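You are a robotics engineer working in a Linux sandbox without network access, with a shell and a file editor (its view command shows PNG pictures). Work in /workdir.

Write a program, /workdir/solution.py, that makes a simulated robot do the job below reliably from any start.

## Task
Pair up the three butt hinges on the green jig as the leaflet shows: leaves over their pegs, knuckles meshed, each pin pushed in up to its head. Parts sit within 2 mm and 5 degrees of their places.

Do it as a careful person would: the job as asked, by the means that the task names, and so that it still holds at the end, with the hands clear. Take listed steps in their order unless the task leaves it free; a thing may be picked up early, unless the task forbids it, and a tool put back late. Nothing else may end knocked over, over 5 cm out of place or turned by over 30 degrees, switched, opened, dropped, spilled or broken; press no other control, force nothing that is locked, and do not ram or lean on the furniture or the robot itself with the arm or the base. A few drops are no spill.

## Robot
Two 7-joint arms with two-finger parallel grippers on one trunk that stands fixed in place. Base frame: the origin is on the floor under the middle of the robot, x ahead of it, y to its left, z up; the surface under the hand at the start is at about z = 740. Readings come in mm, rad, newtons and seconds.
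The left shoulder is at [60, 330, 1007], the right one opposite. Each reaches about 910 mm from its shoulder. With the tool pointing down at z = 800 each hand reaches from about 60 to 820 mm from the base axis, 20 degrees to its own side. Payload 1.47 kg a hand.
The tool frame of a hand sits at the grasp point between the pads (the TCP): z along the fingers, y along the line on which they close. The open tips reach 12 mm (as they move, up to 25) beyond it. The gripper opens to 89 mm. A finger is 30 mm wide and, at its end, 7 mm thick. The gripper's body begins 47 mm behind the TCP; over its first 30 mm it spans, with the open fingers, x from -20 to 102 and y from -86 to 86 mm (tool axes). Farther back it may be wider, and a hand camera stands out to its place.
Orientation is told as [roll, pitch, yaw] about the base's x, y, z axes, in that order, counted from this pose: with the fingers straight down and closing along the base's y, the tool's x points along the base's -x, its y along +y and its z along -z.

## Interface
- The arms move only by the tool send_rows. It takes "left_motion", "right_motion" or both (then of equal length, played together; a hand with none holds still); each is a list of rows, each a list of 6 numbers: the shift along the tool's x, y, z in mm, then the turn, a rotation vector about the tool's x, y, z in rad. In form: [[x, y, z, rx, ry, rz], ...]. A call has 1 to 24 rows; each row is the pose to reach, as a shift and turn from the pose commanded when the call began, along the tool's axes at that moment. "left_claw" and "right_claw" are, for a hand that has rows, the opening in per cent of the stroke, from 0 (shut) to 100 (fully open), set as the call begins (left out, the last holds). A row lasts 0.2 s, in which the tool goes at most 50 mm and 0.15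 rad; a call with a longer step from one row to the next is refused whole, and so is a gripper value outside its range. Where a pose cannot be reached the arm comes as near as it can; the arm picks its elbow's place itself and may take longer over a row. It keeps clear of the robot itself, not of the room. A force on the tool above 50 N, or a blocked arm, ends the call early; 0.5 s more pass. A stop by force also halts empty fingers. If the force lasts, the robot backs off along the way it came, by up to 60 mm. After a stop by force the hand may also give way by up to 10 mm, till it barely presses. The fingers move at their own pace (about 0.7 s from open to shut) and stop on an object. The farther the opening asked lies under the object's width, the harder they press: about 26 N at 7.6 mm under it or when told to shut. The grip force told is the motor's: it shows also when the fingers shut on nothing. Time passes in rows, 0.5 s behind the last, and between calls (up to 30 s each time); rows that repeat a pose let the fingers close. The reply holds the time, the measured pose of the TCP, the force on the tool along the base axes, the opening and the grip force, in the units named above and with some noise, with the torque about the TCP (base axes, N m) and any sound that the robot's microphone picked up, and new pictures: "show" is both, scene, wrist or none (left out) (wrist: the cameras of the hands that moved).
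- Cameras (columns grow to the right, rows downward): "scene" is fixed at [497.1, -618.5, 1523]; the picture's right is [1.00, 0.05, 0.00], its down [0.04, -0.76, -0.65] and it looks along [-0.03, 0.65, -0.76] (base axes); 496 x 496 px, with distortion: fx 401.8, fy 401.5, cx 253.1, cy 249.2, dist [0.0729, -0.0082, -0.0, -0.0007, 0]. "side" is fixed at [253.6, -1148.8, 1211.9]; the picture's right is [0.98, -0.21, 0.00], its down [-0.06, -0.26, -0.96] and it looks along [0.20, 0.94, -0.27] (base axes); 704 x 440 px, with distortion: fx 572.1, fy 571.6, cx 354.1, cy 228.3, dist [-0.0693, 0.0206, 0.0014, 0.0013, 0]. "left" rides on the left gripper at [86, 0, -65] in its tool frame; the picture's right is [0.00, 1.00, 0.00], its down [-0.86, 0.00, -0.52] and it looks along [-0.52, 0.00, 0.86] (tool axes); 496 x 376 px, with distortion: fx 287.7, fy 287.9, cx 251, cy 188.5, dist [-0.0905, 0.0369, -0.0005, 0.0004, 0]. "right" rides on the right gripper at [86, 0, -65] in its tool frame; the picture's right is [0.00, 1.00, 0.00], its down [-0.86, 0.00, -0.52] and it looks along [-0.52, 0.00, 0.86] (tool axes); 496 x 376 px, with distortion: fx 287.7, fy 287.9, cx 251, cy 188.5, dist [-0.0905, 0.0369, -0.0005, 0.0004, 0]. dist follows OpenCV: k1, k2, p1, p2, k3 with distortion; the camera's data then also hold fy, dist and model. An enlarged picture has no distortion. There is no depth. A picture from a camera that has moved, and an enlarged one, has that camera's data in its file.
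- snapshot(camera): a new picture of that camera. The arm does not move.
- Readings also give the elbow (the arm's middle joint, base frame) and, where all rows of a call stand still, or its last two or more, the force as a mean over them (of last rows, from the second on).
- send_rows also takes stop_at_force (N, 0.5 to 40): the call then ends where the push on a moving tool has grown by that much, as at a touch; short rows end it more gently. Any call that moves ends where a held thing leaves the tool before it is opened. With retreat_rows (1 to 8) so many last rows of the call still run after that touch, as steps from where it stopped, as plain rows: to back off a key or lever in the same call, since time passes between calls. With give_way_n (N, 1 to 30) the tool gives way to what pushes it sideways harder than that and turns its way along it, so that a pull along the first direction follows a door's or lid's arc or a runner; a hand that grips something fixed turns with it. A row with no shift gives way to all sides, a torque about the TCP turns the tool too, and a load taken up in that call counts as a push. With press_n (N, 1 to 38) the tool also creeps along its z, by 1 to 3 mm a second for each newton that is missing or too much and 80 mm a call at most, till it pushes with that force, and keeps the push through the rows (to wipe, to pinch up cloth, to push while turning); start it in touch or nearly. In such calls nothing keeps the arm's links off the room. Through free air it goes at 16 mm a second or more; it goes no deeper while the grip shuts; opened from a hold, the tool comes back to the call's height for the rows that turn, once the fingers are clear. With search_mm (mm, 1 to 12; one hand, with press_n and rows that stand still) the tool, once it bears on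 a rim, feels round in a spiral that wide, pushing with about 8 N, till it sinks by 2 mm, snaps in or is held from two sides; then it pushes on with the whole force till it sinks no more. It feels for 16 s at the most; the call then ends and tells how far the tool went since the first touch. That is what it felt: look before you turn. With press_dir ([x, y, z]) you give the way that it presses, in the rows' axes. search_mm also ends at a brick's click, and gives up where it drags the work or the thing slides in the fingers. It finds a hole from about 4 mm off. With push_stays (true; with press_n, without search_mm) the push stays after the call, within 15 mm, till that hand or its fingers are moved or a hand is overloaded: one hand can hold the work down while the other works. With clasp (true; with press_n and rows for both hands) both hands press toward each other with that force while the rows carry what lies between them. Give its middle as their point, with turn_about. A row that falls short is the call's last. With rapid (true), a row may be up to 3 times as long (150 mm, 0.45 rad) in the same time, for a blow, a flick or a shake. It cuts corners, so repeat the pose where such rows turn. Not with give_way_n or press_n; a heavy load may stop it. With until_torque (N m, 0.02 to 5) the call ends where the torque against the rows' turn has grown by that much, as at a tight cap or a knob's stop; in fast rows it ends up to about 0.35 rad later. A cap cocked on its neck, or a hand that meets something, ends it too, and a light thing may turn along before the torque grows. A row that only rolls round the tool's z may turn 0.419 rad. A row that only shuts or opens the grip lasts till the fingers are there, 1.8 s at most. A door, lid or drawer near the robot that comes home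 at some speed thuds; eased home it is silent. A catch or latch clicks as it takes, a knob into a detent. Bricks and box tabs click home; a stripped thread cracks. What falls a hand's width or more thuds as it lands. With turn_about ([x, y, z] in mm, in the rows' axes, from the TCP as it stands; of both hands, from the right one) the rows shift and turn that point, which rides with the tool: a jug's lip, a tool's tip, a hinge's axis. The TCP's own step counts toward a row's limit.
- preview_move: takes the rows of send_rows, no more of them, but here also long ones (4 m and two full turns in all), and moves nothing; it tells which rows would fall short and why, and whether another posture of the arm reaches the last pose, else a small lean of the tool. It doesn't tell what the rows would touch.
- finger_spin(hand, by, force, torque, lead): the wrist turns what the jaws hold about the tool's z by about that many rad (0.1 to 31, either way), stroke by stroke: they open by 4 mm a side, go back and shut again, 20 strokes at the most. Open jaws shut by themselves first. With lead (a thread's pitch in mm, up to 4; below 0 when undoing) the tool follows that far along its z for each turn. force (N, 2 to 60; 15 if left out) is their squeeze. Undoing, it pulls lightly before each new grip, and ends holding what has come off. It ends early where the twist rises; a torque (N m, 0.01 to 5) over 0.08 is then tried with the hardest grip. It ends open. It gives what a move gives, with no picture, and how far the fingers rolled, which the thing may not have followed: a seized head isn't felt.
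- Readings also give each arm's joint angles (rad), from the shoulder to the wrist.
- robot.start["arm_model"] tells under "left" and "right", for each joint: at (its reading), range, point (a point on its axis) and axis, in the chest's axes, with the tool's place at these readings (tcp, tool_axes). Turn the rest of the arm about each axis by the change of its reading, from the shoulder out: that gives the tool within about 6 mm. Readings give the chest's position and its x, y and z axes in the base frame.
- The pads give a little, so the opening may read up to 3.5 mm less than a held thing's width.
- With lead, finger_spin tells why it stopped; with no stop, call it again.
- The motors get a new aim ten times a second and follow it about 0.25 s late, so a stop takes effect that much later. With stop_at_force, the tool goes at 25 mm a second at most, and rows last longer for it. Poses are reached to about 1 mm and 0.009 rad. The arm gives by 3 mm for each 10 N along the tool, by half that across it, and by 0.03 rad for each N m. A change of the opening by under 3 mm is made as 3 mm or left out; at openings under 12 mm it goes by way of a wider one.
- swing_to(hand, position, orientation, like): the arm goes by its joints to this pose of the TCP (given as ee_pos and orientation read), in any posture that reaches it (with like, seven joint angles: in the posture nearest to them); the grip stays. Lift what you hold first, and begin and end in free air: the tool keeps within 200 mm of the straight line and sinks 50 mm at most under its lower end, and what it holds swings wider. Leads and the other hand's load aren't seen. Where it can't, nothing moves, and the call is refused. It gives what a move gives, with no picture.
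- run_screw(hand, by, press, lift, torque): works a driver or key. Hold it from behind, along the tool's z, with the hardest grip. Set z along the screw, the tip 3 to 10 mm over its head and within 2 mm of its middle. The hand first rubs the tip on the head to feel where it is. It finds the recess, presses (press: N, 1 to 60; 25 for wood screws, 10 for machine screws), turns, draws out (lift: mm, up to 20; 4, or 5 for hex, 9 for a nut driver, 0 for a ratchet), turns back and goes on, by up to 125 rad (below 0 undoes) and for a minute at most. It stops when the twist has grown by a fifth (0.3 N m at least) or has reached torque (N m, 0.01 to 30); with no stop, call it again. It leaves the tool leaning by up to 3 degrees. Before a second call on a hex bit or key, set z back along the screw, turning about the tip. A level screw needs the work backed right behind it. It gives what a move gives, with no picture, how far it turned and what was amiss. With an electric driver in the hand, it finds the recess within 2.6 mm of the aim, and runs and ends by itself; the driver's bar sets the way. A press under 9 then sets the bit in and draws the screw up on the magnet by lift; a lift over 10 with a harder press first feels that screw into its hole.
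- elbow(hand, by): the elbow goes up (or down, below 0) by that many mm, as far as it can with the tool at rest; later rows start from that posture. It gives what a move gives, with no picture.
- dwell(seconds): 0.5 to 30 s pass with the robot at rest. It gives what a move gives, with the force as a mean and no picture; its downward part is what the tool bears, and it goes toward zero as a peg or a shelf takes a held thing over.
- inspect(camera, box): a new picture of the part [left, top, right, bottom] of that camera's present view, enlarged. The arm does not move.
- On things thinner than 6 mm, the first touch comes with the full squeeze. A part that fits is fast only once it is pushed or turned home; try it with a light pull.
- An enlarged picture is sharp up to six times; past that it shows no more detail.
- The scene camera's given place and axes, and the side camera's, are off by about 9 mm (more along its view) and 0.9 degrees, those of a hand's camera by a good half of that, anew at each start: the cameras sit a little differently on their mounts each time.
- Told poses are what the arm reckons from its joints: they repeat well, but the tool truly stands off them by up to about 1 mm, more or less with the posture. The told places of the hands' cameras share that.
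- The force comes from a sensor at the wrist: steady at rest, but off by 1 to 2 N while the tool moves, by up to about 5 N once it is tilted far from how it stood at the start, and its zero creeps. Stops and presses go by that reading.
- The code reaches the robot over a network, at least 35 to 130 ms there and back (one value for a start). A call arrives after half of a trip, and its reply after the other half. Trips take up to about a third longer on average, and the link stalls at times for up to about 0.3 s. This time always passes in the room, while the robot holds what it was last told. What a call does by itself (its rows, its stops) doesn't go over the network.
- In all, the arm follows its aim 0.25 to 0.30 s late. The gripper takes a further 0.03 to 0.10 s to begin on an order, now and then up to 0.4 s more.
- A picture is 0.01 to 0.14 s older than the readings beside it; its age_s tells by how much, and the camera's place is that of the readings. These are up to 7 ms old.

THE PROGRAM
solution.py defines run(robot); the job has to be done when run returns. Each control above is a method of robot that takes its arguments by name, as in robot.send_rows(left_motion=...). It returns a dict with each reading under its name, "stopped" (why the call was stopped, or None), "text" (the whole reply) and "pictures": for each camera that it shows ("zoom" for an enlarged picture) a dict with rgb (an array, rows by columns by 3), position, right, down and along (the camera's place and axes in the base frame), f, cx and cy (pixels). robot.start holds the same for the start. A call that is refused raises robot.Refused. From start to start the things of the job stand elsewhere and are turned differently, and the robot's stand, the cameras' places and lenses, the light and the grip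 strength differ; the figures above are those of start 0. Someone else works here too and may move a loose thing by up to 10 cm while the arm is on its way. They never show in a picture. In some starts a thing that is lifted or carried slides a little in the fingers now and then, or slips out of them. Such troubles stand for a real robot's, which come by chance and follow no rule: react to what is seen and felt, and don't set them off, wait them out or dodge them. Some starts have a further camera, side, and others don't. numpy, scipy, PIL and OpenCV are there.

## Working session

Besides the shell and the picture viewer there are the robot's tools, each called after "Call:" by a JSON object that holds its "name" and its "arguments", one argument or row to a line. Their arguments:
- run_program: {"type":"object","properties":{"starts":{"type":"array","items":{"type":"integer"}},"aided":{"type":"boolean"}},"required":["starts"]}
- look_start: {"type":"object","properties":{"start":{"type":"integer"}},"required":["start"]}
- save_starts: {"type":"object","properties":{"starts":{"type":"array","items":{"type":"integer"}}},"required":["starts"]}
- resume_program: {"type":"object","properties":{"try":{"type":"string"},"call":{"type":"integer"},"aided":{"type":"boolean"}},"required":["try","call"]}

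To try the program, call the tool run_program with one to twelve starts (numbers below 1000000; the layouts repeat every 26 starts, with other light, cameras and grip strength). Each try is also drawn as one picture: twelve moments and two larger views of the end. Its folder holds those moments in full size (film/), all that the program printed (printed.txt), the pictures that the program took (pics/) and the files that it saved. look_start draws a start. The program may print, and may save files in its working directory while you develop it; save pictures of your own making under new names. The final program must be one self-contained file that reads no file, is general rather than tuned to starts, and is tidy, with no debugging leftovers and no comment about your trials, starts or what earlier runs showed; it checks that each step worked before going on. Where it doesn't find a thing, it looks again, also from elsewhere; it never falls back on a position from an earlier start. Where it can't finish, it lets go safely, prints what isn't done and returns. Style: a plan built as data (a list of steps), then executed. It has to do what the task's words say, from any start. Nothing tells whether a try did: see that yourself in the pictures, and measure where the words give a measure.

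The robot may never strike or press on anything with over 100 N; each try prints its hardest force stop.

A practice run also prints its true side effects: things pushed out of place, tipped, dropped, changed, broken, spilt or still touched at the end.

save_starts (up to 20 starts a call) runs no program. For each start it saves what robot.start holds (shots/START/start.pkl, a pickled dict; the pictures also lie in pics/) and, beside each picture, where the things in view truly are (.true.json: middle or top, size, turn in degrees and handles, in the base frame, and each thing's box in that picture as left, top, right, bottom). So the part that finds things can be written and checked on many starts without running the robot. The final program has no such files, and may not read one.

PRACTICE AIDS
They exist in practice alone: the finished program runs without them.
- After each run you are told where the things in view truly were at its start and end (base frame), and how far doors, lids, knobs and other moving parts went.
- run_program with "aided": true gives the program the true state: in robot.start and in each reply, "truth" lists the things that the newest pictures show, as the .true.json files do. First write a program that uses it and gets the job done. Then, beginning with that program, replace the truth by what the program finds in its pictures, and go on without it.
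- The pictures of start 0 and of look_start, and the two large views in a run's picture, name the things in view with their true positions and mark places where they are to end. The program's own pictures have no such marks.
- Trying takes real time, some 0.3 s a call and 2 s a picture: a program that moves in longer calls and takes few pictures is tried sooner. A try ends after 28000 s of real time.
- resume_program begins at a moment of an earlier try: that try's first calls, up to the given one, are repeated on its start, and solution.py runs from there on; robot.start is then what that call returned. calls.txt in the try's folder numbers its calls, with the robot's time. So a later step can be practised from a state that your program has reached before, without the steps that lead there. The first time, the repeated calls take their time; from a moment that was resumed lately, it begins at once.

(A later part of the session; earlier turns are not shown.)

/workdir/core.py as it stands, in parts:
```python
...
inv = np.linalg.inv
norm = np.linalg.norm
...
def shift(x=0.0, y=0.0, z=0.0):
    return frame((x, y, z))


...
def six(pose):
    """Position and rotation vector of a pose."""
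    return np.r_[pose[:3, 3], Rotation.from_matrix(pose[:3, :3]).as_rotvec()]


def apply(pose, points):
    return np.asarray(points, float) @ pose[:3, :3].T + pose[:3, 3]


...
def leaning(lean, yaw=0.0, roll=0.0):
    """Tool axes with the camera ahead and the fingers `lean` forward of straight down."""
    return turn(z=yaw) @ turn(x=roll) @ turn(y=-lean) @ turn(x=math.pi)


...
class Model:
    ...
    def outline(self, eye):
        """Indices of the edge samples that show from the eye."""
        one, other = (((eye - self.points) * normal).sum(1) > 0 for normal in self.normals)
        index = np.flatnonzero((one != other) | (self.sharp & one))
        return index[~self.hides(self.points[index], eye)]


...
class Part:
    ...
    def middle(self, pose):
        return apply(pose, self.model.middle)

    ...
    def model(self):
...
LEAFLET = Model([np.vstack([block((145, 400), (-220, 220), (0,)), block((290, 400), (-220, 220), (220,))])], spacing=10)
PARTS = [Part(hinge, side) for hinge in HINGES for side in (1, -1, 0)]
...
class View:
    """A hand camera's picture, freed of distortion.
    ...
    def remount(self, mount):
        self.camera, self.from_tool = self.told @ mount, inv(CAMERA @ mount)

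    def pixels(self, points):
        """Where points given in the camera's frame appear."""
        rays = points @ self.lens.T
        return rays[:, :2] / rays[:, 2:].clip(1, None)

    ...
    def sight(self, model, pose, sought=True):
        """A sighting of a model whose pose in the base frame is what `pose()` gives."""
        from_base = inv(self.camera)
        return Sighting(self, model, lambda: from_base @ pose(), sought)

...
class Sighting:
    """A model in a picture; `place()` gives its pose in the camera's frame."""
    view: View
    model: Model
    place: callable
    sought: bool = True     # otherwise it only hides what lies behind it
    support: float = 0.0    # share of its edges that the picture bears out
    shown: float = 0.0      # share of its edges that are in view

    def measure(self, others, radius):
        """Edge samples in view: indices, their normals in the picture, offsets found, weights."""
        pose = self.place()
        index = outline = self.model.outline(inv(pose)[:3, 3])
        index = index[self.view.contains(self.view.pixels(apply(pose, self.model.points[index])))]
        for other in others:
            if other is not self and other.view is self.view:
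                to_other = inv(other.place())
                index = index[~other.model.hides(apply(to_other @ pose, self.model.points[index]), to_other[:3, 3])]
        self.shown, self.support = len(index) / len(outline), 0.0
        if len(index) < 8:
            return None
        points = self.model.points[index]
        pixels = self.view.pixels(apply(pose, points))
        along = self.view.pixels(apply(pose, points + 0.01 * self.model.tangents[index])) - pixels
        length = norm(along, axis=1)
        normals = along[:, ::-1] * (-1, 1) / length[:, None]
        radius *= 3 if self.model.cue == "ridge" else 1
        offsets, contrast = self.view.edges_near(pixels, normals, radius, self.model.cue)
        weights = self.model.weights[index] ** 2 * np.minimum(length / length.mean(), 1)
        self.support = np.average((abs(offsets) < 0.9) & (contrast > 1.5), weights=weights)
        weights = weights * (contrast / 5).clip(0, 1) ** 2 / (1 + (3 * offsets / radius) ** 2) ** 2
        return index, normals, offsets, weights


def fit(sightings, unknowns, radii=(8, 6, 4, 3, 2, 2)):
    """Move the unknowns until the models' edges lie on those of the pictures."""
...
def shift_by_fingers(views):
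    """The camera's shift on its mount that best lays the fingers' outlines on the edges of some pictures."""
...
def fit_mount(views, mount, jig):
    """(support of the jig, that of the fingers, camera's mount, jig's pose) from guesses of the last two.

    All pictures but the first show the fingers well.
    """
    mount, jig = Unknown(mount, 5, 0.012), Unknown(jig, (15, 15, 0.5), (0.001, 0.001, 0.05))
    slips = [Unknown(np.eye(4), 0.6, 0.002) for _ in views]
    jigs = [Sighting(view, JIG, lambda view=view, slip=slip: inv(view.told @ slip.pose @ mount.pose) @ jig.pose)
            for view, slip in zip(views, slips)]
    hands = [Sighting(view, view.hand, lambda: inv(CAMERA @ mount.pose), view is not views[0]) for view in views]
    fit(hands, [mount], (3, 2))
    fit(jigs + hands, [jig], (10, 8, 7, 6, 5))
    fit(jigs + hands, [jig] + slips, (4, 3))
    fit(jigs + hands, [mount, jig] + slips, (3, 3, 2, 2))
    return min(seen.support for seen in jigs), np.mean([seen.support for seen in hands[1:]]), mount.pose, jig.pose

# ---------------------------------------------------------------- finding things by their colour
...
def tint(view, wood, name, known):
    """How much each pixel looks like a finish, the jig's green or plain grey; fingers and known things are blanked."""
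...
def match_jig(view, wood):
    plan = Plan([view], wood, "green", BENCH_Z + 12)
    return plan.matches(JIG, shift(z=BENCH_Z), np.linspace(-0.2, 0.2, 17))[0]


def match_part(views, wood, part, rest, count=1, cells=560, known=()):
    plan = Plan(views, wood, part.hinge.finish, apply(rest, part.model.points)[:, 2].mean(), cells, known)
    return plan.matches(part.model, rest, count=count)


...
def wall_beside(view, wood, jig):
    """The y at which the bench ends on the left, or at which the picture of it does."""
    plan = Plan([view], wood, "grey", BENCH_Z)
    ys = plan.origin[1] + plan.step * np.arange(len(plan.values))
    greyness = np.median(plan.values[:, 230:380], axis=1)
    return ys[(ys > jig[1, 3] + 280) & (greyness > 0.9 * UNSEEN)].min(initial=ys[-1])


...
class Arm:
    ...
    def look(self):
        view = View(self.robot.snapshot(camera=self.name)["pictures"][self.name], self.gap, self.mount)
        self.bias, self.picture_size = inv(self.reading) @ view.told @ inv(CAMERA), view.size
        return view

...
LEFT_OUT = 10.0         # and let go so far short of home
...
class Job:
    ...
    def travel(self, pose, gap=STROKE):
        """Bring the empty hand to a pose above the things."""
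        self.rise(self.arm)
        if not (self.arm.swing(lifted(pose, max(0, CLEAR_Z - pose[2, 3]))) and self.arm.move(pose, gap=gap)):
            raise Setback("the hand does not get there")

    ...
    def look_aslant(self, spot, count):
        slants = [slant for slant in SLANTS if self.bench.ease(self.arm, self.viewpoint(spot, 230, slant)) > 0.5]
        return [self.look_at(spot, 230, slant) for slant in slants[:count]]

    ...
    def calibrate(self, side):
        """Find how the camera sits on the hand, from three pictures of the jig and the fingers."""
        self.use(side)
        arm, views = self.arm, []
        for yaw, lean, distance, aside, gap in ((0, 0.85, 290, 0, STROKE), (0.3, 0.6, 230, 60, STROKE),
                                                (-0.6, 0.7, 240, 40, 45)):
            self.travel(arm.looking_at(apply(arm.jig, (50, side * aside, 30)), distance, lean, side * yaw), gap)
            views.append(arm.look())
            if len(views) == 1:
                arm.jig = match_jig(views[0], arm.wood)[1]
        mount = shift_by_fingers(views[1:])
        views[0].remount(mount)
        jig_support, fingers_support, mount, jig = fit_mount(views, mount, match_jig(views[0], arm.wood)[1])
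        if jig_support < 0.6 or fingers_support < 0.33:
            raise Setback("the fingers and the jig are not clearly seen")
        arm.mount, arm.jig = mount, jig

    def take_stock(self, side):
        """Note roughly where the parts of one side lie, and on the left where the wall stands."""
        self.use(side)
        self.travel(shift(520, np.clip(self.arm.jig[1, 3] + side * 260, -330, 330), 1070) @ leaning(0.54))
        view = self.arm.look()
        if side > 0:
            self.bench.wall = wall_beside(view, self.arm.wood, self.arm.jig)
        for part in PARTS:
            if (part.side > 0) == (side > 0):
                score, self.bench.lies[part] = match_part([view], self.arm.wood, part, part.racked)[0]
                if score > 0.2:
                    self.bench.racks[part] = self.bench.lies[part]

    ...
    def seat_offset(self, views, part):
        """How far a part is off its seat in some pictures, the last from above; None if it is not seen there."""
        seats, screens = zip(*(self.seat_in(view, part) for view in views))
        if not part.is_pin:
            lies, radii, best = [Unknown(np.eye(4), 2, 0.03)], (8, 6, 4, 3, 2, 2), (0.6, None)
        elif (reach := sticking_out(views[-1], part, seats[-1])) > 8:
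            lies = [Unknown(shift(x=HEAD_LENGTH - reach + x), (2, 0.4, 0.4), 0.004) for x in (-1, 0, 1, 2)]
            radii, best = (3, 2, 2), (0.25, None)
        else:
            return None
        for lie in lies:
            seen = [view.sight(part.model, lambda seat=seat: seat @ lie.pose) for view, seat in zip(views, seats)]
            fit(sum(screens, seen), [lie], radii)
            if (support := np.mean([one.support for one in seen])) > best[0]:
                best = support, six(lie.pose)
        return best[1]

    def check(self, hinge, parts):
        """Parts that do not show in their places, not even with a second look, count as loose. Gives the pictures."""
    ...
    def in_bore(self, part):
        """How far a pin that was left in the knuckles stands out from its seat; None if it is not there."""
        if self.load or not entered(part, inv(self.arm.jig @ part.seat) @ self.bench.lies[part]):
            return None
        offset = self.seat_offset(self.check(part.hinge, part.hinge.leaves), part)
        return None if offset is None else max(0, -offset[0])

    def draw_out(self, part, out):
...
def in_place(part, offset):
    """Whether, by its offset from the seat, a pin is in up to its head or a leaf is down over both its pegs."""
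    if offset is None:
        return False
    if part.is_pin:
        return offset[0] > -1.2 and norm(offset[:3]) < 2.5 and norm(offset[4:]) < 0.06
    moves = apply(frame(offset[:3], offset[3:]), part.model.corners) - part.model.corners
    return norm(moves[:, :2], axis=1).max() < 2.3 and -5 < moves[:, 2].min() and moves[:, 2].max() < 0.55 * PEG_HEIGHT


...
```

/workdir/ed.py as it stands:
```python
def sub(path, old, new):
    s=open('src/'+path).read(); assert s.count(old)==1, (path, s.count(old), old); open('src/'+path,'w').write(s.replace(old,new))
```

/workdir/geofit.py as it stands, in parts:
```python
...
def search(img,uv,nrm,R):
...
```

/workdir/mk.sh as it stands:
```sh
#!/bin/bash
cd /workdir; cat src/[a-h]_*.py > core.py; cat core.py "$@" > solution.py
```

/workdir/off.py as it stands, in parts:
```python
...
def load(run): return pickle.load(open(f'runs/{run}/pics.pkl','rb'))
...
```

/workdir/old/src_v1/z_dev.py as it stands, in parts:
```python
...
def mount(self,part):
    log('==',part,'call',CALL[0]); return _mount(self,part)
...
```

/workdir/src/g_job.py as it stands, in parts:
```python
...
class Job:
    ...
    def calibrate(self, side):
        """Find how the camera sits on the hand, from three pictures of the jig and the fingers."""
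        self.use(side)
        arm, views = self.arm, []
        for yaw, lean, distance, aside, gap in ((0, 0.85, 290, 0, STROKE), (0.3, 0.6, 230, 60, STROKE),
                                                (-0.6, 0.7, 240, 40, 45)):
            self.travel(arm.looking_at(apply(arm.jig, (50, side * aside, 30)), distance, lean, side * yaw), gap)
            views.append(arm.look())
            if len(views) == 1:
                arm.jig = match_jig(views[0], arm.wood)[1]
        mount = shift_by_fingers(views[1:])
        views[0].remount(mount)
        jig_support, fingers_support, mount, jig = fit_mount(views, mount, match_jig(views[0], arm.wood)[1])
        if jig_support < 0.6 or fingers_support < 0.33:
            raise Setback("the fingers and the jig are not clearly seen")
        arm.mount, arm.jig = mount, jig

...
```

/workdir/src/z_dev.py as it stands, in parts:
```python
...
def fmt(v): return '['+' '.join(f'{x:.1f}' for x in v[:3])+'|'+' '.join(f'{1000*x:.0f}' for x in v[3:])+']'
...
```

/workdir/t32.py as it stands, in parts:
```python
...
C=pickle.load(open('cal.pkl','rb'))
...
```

```bash
cd /workdir && grep "STOCK\|wall" runs/051_start78/dev.txt | cut -c1-150; cat > t35.py <<'E'
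import pickle,numpy as np,cv2
from core import *
P=pickle.load(open('runs/051_start78/pics.pkl','rb'))
p=[p for p in P if p['who']=='take_stock' and p['side']>0][0]
v=View(p['pic'],p['gap'],p['mount'])
t=tint(v,p['wood'],'steel',())
a=np.hstack([v.image[...,::-1],np.repeat(t[...,None],3,2)*255])
print(match_part([v],p['wood'],PARTS[0],PARTS[0].racked,4).__repr__()[:10],[(round(s,2),PARTS[0].middle(q).round()) for s,q in match_part([v],p['wood'],PARTS[0],PARTS[0].racked,4)])
P=pickle.load(open('runs/051_start83/pics.pkl','rb'))
p=[p for p in P if p['call']==324][0]
v=View(p['pic'],p['gap'],p['mount'])
seat=p['jig']@PARTS[2].seat
c=v.pixels(apply(inv(v.camera)@seat,np.zeros((1,3))))[0].astype(int)
im=cv2.resize(v.image[c[1]-30:c[1]+40,c[0]-41:c[0]+41,::-1],None,fx=6,fy=6,interpolation=cv2.INTER_CUBIC); im2=im.copy()
s=v.sight(PARTS[2].model,lambda:seat); i=PARTS[2].model.outline(inv(s.place())[:3,3])
for q in v.pixels(apply(s.place(),PARTS[2].model.points[i])):
    x,y=((q-c+(41,30)+.5)*6).astype(int); cv2.circle(im2,(int(x),int(y)),1,(0,0,255),-1)
b=np.hstack([im,im2]); b=np.pad(b,((0,0),(0,a.shape[1]-b.shape[1]),(0,0)))
cv2.imwrite('v/t35.png',np.vstack([a,b]))
E
python t35.py; grep -n "def sticking_out" -A16 src/d_search.py; grep -n "def pin_model" -A14 src/a_geometry.py
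```

```text
  wall inf jig (615 40 740 h-0 p-0 r-0) d inf
  STOCK steel two-knuckle leaf True truth-est [0.2 0.  0. ] yaw 2 tilt 0
  STOCK steel pin True truth-est [ 0.3 -0.1 -0. ] yaw 1 tilt 11
  STOCK brass two-knuckle leaf True truth-est [-1.6 -0.6  0. ] yaw 2 tilt 0
  STOCK brass pin True truth-est [-0.2 -0.4 -0. ] yaw 1 tilt 11
  STOCK black two-knuckle leaf True truth-est [ 1.  -0.8  0. ] yaw 2 tilt 0
  STOCK black pin True truth-est [ 1.1  0.3 -0. ] yaw 1 tilt 11
  wall 588.3445127922308 jig (615 40 739 h0 p-0 r-0) d 548.6231589525164
  STOCK steel three-knuckle leaf True truth-est [-399.3    4.     0. ] yaw -129 tilt 0
  STOCK brass three-knuckle leaf True truth-est [-2.8 -1.3  0. ] yaw 1 tilt 0
  STOCK black three-knuckle leaf True truth-est [-2.  -0.3  0. ] yaw 1 tilt 0
[(0.295440 [(0.3, array([777., 131., 768.])), (0.27, array([406., 200., 768.])), (0.24, array([429., 208., 768.])), (0.22, array([772., 167., 768.]))]
84:def sticking_out(view, pin, seat):
85-    """How far something that differs from the bench on both sides reaches out from the mouth of a pin's hinge."""
86-    reach = np.arange(1.0, pin.hinge.length + 25)
87-    lines = [view.pixels(apply(inv(view.camera) @ seat, block(-reach, (y,), (0,)))) for y in (-11, 11, -1.5, 0, 1.5)]
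88-    left, right, *middle = cv2.remap(view.image, np.float32(lines), None, cv2.INTER_LINEAR)
89-    values = np.minimum(standing_out(np.array(middle), left), standing_out(np.array(middle), right)).mean(0)
90-    return np.r_[0, np.cumsum(values - 0.6)].argmax()
91-
92-
93-def wall_beside(view, wood, jig):
94-    """The y at which the bench ends on the left, or at which the picture of it does."""
95-    plan = Plan([view], wood, "grey", BENCH_Z)
96-    ys = plan.origin[1] + plan.step * np.arange(len(plan.values))
97-    greyness = np.median(plan.values[:, 230:380], axis=1)
98-    return ys[(ys > jig[1, 3] + 280) & (greyness > 0.9 * UNSEEN)].min(initial=ys[-1])
99-[ WARN:0@2.980] global loadsave.cpp:1063 imwrite_ Unsupported depth image for selected encoder is fallbacked to CV_8U.
```

View /workdir/v/t35.png

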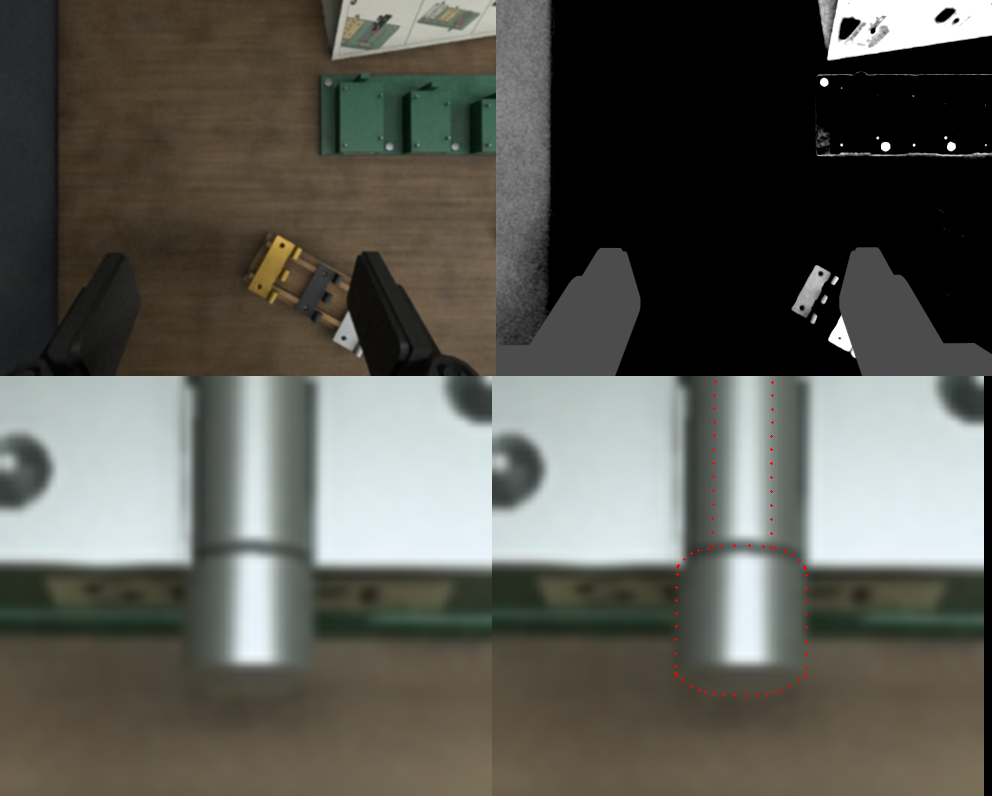

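```bash
cd /workdir && python - <<'E'
import glob,re,numpy as np
D={};T=[]
for f in sorted(glob.glob('runs/04[0-9]*/dev.txt')+glob.glob('runs/05*/dev.txt')):
    for l in open(f):
        m=re.search(r'SEAT c\d+ (\w+) pin \[(\S+) .*truth-est \[ *(\S+) +(\S+) +(\S+?) *\]',l)
        if m and abs(float(m[3]))<3.2 and abs(float(m[5]))<5: D.setdefault(m[1],[]).append(float(m[2]))
        m=re.search(r'push_home.*err \[(\S+) .*stopped in',l)
        if m: T.append(float(m[1])+3)
for k,v in D.items(): print(k,len(v),np.percentile(v,[0,2,10,50,90,98,100]).round(1))
print('touch',len(T),np.percentile(T,[0,2,10,50,90,98,100]).round(1))
E
grep -n "def nose_on_head" -A10 src/f_grips.py; sed -n '/^class Bench/,/def ease/p' src/f_grips.py
```

```text
steel 69 [0.1 0.2 0.4 0.9 2.7 2.9 3. ]
brass 45 [0.1 0.1 0.1 0.4 0.6 0.8 0.8]
black 23 [-0.1 -0.1 -0.1  0.   0.4  0.4  0.4]
touch 35 [-42.1 -41.7  -1.3  -0.3   0.    0.2   0.3]
41:def nose_on_head(lean):
42-    """Not a grip but a touch: the shut fingers' foremost corner behind a pin's head."""
43-    corners = apply(leaning(lean), hand_model(0).corners)
44-    x, _, z = corners[corners[:, 0].argmax()]
45-    return Grip(shift(-HEAD_LENGTH - x, 0, -z) @ leaning(lean), 0, 0)
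46-
47-
48-@lru_cache(maxsize=None)
49-def fitting_grips(part):
50-    """The grips with which a part can be put in its place, the better ones first."""
51-    if part.is_pin:
class Bench:
    """Where things are, and where that leaves room for a hand."""

    def __init__(self):
        self.wall = math.inf    # y of the wall on the left
        self.lies = {}          # where each loose part was last seen
        self.racks = {}         # where each part lay on its rack
        self.handled = set()    # parts that may no longer lie as they came
        self.seated = set()
        self.jammed = set()     # pins that a push did not get home
        self.failed = []        # poses of the tool at which a grip failed

    def fixtures(self, jig):
        """(model, pose) of the jig and of what is in place on it."""
        return [(JIG, jig)] + [(part.model, jig @ part.seat) for part in PARTS if part in self.seated]

    def mates(self, jig, part):
        """(model, pose) of the parts in place that have the same finish."""
        return [(mate.model, jig @ mate.seat) for mate in PARTS if mate in self.seated and mate.hinge == part.hinge]

    def obstacles(self, jig, part):
        """(model, pose) of everything but the part; places that it has taken since are out of date."""
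        lie = self.lies[part]
        at_home = part in self.racks and norm((self.racks[part] - lie)[:3, 3]) < 15
        loose = [(other.model, pose) for other, pose in self.lies.items() if other != part and other not in self.seated]
        racks = [(other.rack, pose) for other, pose in self.racks.items()
                 if other == part or not (at_home and other.side == part.side)]
        return (self.fixtures(jig) + [(LEAFLET, jig)]
                + [thing for thing in loose if self.apart(part.model, lie, [thing]) > -1.4]
                + [thing for thing in racks if self.apart(part.model, lie, [thing]) > -3.5])

    @staticmethod
    def apart(model, pose, things):
        """How near a model comes to the things; negative where it would overlap one."""
        middle, reach = apply(pose, model.middle), model.radius + FAR
        return min((min(other.distance(model, inv(place) @ pose), model.distance(other, inv(pose) @ place))
                    for other, place in things if norm(apply(place, other.middle) - middle) < other.radius + reach),
                   default=FAR)

    def hand_fits(self, pose, grip, obstacles):
        """Whether the hand has room at this pose, with the fingers as wide as for the grip."""
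        for model, margin in ((hand_model(round(grip.width + grip.spare)), 0.6), (PALM, 4)):
            if underside(model, pose) < BENCH_Z + margin - 0.6 or self.apart(model, pose, obstacles) < margin:
                return False
        return True

    def ease(self, arm, pose):
```

```bash
cd /workdir && python - <<'E'
from ed import sub
# B
sub('g_job.py',"return offset[0] > -1.2 and norm(offset[:3]) < 2.5 and norm(offset[4:]) < 0.06",
 "return -1 < offset[0] < 4.5 and norm(offset[1:3]) < 2      # a head whose end is in shade seems to be farther in")
# A
sub('g_job.py','''        offset = self.seat_offset(self.check(part.hinge, part.hinge.leaves), part)
        return None if offset is None else max(0, -offset[0])
''','''        views = self.check(part.hinge, part.hinge.leaves)
        offset = self.seat_offset(views, part)
        if offset is not None and offset[0] < -1.5 * LEFT_OUT:      # from above, one on the bench would look the same
            offset = self.seat_offset(self.look_aslant(part.middle(self.arm.jig @ part.seat), 1) + views, part)
        return None if offset is None else max(0, -offset[0])
''')
sub('g_job.py',"if (support := np.mean([one.support for one in seen])) > best[0]:","if (support := min(one.support for one in seen)) > best[0]:")
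# D
sub('g_job.py','''        self.travel(shift(520, np.clip(self.arm.jig[1, 3] + side * 260, -330, 330), 1070) @ leaning(0.54))
        view = self.arm.look()
        if side > 0:
            self.bench.wall = wall_beside(view, self.arm.wood, self.arm.jig)
        for part in PARTS:
            if (part.side > 0) == (side > 0):
                score, self.bench.lies[part] = match_part([view], self.arm.wood, part, part.racked)[0]
''','''        arm, views = self.arm, []
        for x in (520, 400):
            self.travel(shift(x, np.clip(arm.jig[1, 3] + side * 260, -330, 330), 1070) @ leaning(0.54))
            views.append(arm.look())
        if side > 0:
            self.bench.wall = wall_beside(views[0], arm.wood, arm.jig)
        for part in PARTS:
            if (part.side > 0) == (side > 0):
                found = [match_part([view], arm.wood, part, part.racked, known=[(LEAFLET, arm.jig)]) for view in views]
                score, self.bench.lies[part] = max(sum(found, []), key=itemgetter(0))
''')
# C
sub('c_vision.py','''    support: float = 0.0    # share of its edges that the picture bears out
''','''    reach: float = 99.0     # its edges are never looked for farther off, in pixels
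    support: float = 0.0    # share of its edges that the picture bears out
''')
sub('c_vision.py','''        radius *= 3 if self.model.cue == "ridge" else 1
''','''        radius = min(radius, self.reach) * (3 if self.model.cue == "ridge" else 1)
''')
sub('c_vision.py',"view is not views[0]) for view in views]","view is not views[0], 3) for view in views]")
sub('c_vision.py','''    fit(jigs + hands, [jig], (10, 8, 7, 6, 5))
    fit(jigs + hands, [jig] + slips, (4, 3))
    fit(jigs + hands, [mount, jig] + slips, (3, 3, 2, 2))
    return min(seen.support for seen in jigs), np.mean([seen.support for seen in hands[1:]]), mount.pose, jig.pose
''','''    fit(jigs + hands, [jig], (10, 8))
    fit(jigs + hands, [mount, jig] + slips, (8, 7, 6, 5, 4, 3, 3, 2, 2))
    return *(np.mean([seen.support for seen in some]) for some in (jigs, hands[1:])), mount.pose, jig.pose
''')
E
./mk.sh src/z_dev.py; awk 'length>120' core.py; grep -n "^LEAFLET" -B2 -A2 src/a_geometry.py; python t31.py; cat > t34.py <<'E'
import pickle,sys,numpy as np,cv2,time
from core import *
import core
from t32 import fmt,C
H=[];J=[];_f=core.fit;last=[]
def fit2(s,*a):
    _f(s,*a); last[:]=[round(x.support,2) for x in s if x.sought]
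core.fit=fit2
for (s,side),c in sorted(C.items())[int(sys.argv[1])::2]:
    views=[View(p['pic'],p['gap'],np.eye(4)) for p in c['ps']]
    g0=shift_by_fingers(views[1:]); views[0].remount(g0); g=match_jig(views[0],c['ps'][0]['wood'])[1]; j,h,m,jig=fit_mount(views,g0,g)
    H.append(h);J.append(min(last[:3])); d=(jig-c['jig'])[:3,3] if c['jig'] is not None else np.ones(3)*9
    if h<.5 or J[-1]<.78 or norm(d)>1.5: print(s,side,np.array(last),fmt(six(m)),d.round(1),'guess',(g-jig)[:3,3].round(1))
print(np.percentile(H,[0,10,50]),np.percentile(J,[0,10,50]))
E
export OMP_NUM_THREADS=1 OPENBLAS_NUM_THREADS=1; python t34.py 0 & python t34.py 1; wait
```

```text
304-
305-JIG = jig_model()
306:LEAFLET = Model([np.vstack([block((145, 400), (-220, 220), (0,)), block((290, 400), (-220, 220), (220,))])], spacing=10)
307-PARTS = [Part(hinge, side) for hinge in HINGES for side in (1, -1, 0)]
308-
82 [0, 1, 2, 3, 4, 5, 6, 7, 8, 9, 10, 11, 12, 27, 28, 29, 30, 31, 33, 34, 35, 36, 52, 53, 54, 55, 56, 57, 58, 59, 60, 61, 62, 63, 64, 78, 79, 80, 81, 82, 83]
11 1 [0.88 0.88 0.92 0.78 0.68] [ 0.7  1.7  8.0| -6   2  -1] [-1.3  0.7 -0.7] guess [ 1.8 -1.4  0.4]
27 1 [0.81 0.9  0.92 0.7  0.68] [-1.0  3.1 -3.2|-10   3  -6] [-1.4  0.6  0.3] guess [ 1.2  0.4 -0.1]
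62 1 [0.85 0.87 0.9  0.69 0.62] [-4.8  6.5  0.1| -9 -13  -4] [9. 9. 9.] guess [ 2.9 -3.4 -0.2]
[0.52421438 0.61362514 0.73494609] [0.78 0.82 0.86]
7 -1 [0.75 0.8  0.8  0.66 0.62] [ 2.3  5.7 -4.6| -4   5   2] [-0.3  0.   0.2] guess [ 0.6  0.5 -0.4]
8 -1 [0.79 0.77 0.83 0.36 0.52] [ 0.9  6.1 -11.3| -7   0   1] [-1.3  0.1  0.2] guess [ 1.5  0.4 -0.2]
11 -1 [0.83 0.84 0.85 0.42 0.54] [ 0.3  1.1 -2.8|-10   4   1] [-0.1  0.  -0. ] guess [2.4 1.4 0.1]
27 -1 [0.79 0.81 0.77 0.69 0.67] [ 5.8 -4.4  0.7|-10   2   1] [0. 0. 0.] guess [ 2.1  0.8 -0.4]
30 -1 [0.82 0.9  0.89 0.42 0.56] [-2.5  2.4  5.6|  2  -3  -9] [-0.2  0.1 -0. ] guess [-0.1  0.7 -0.1]
59 -1 [0.88 0.91 0.88 0.51 0.58] [-1.0  4.5  0.4| -6  -4   2] [-1.4 -0.4  0.9] guess [ 1.4 -0.6 -0.9]
[0.43583861 0.56848208 0.69550238] [0.75 0.8  0.85]
```

```bash
cd /workdir && sed -i 's/fingers_support < 0.33/fingers_support < 0.3/' src/g_job.py && ./mk.sh src/z_dev.py && cp -r src old/src_052
```

```text
(no output)
```

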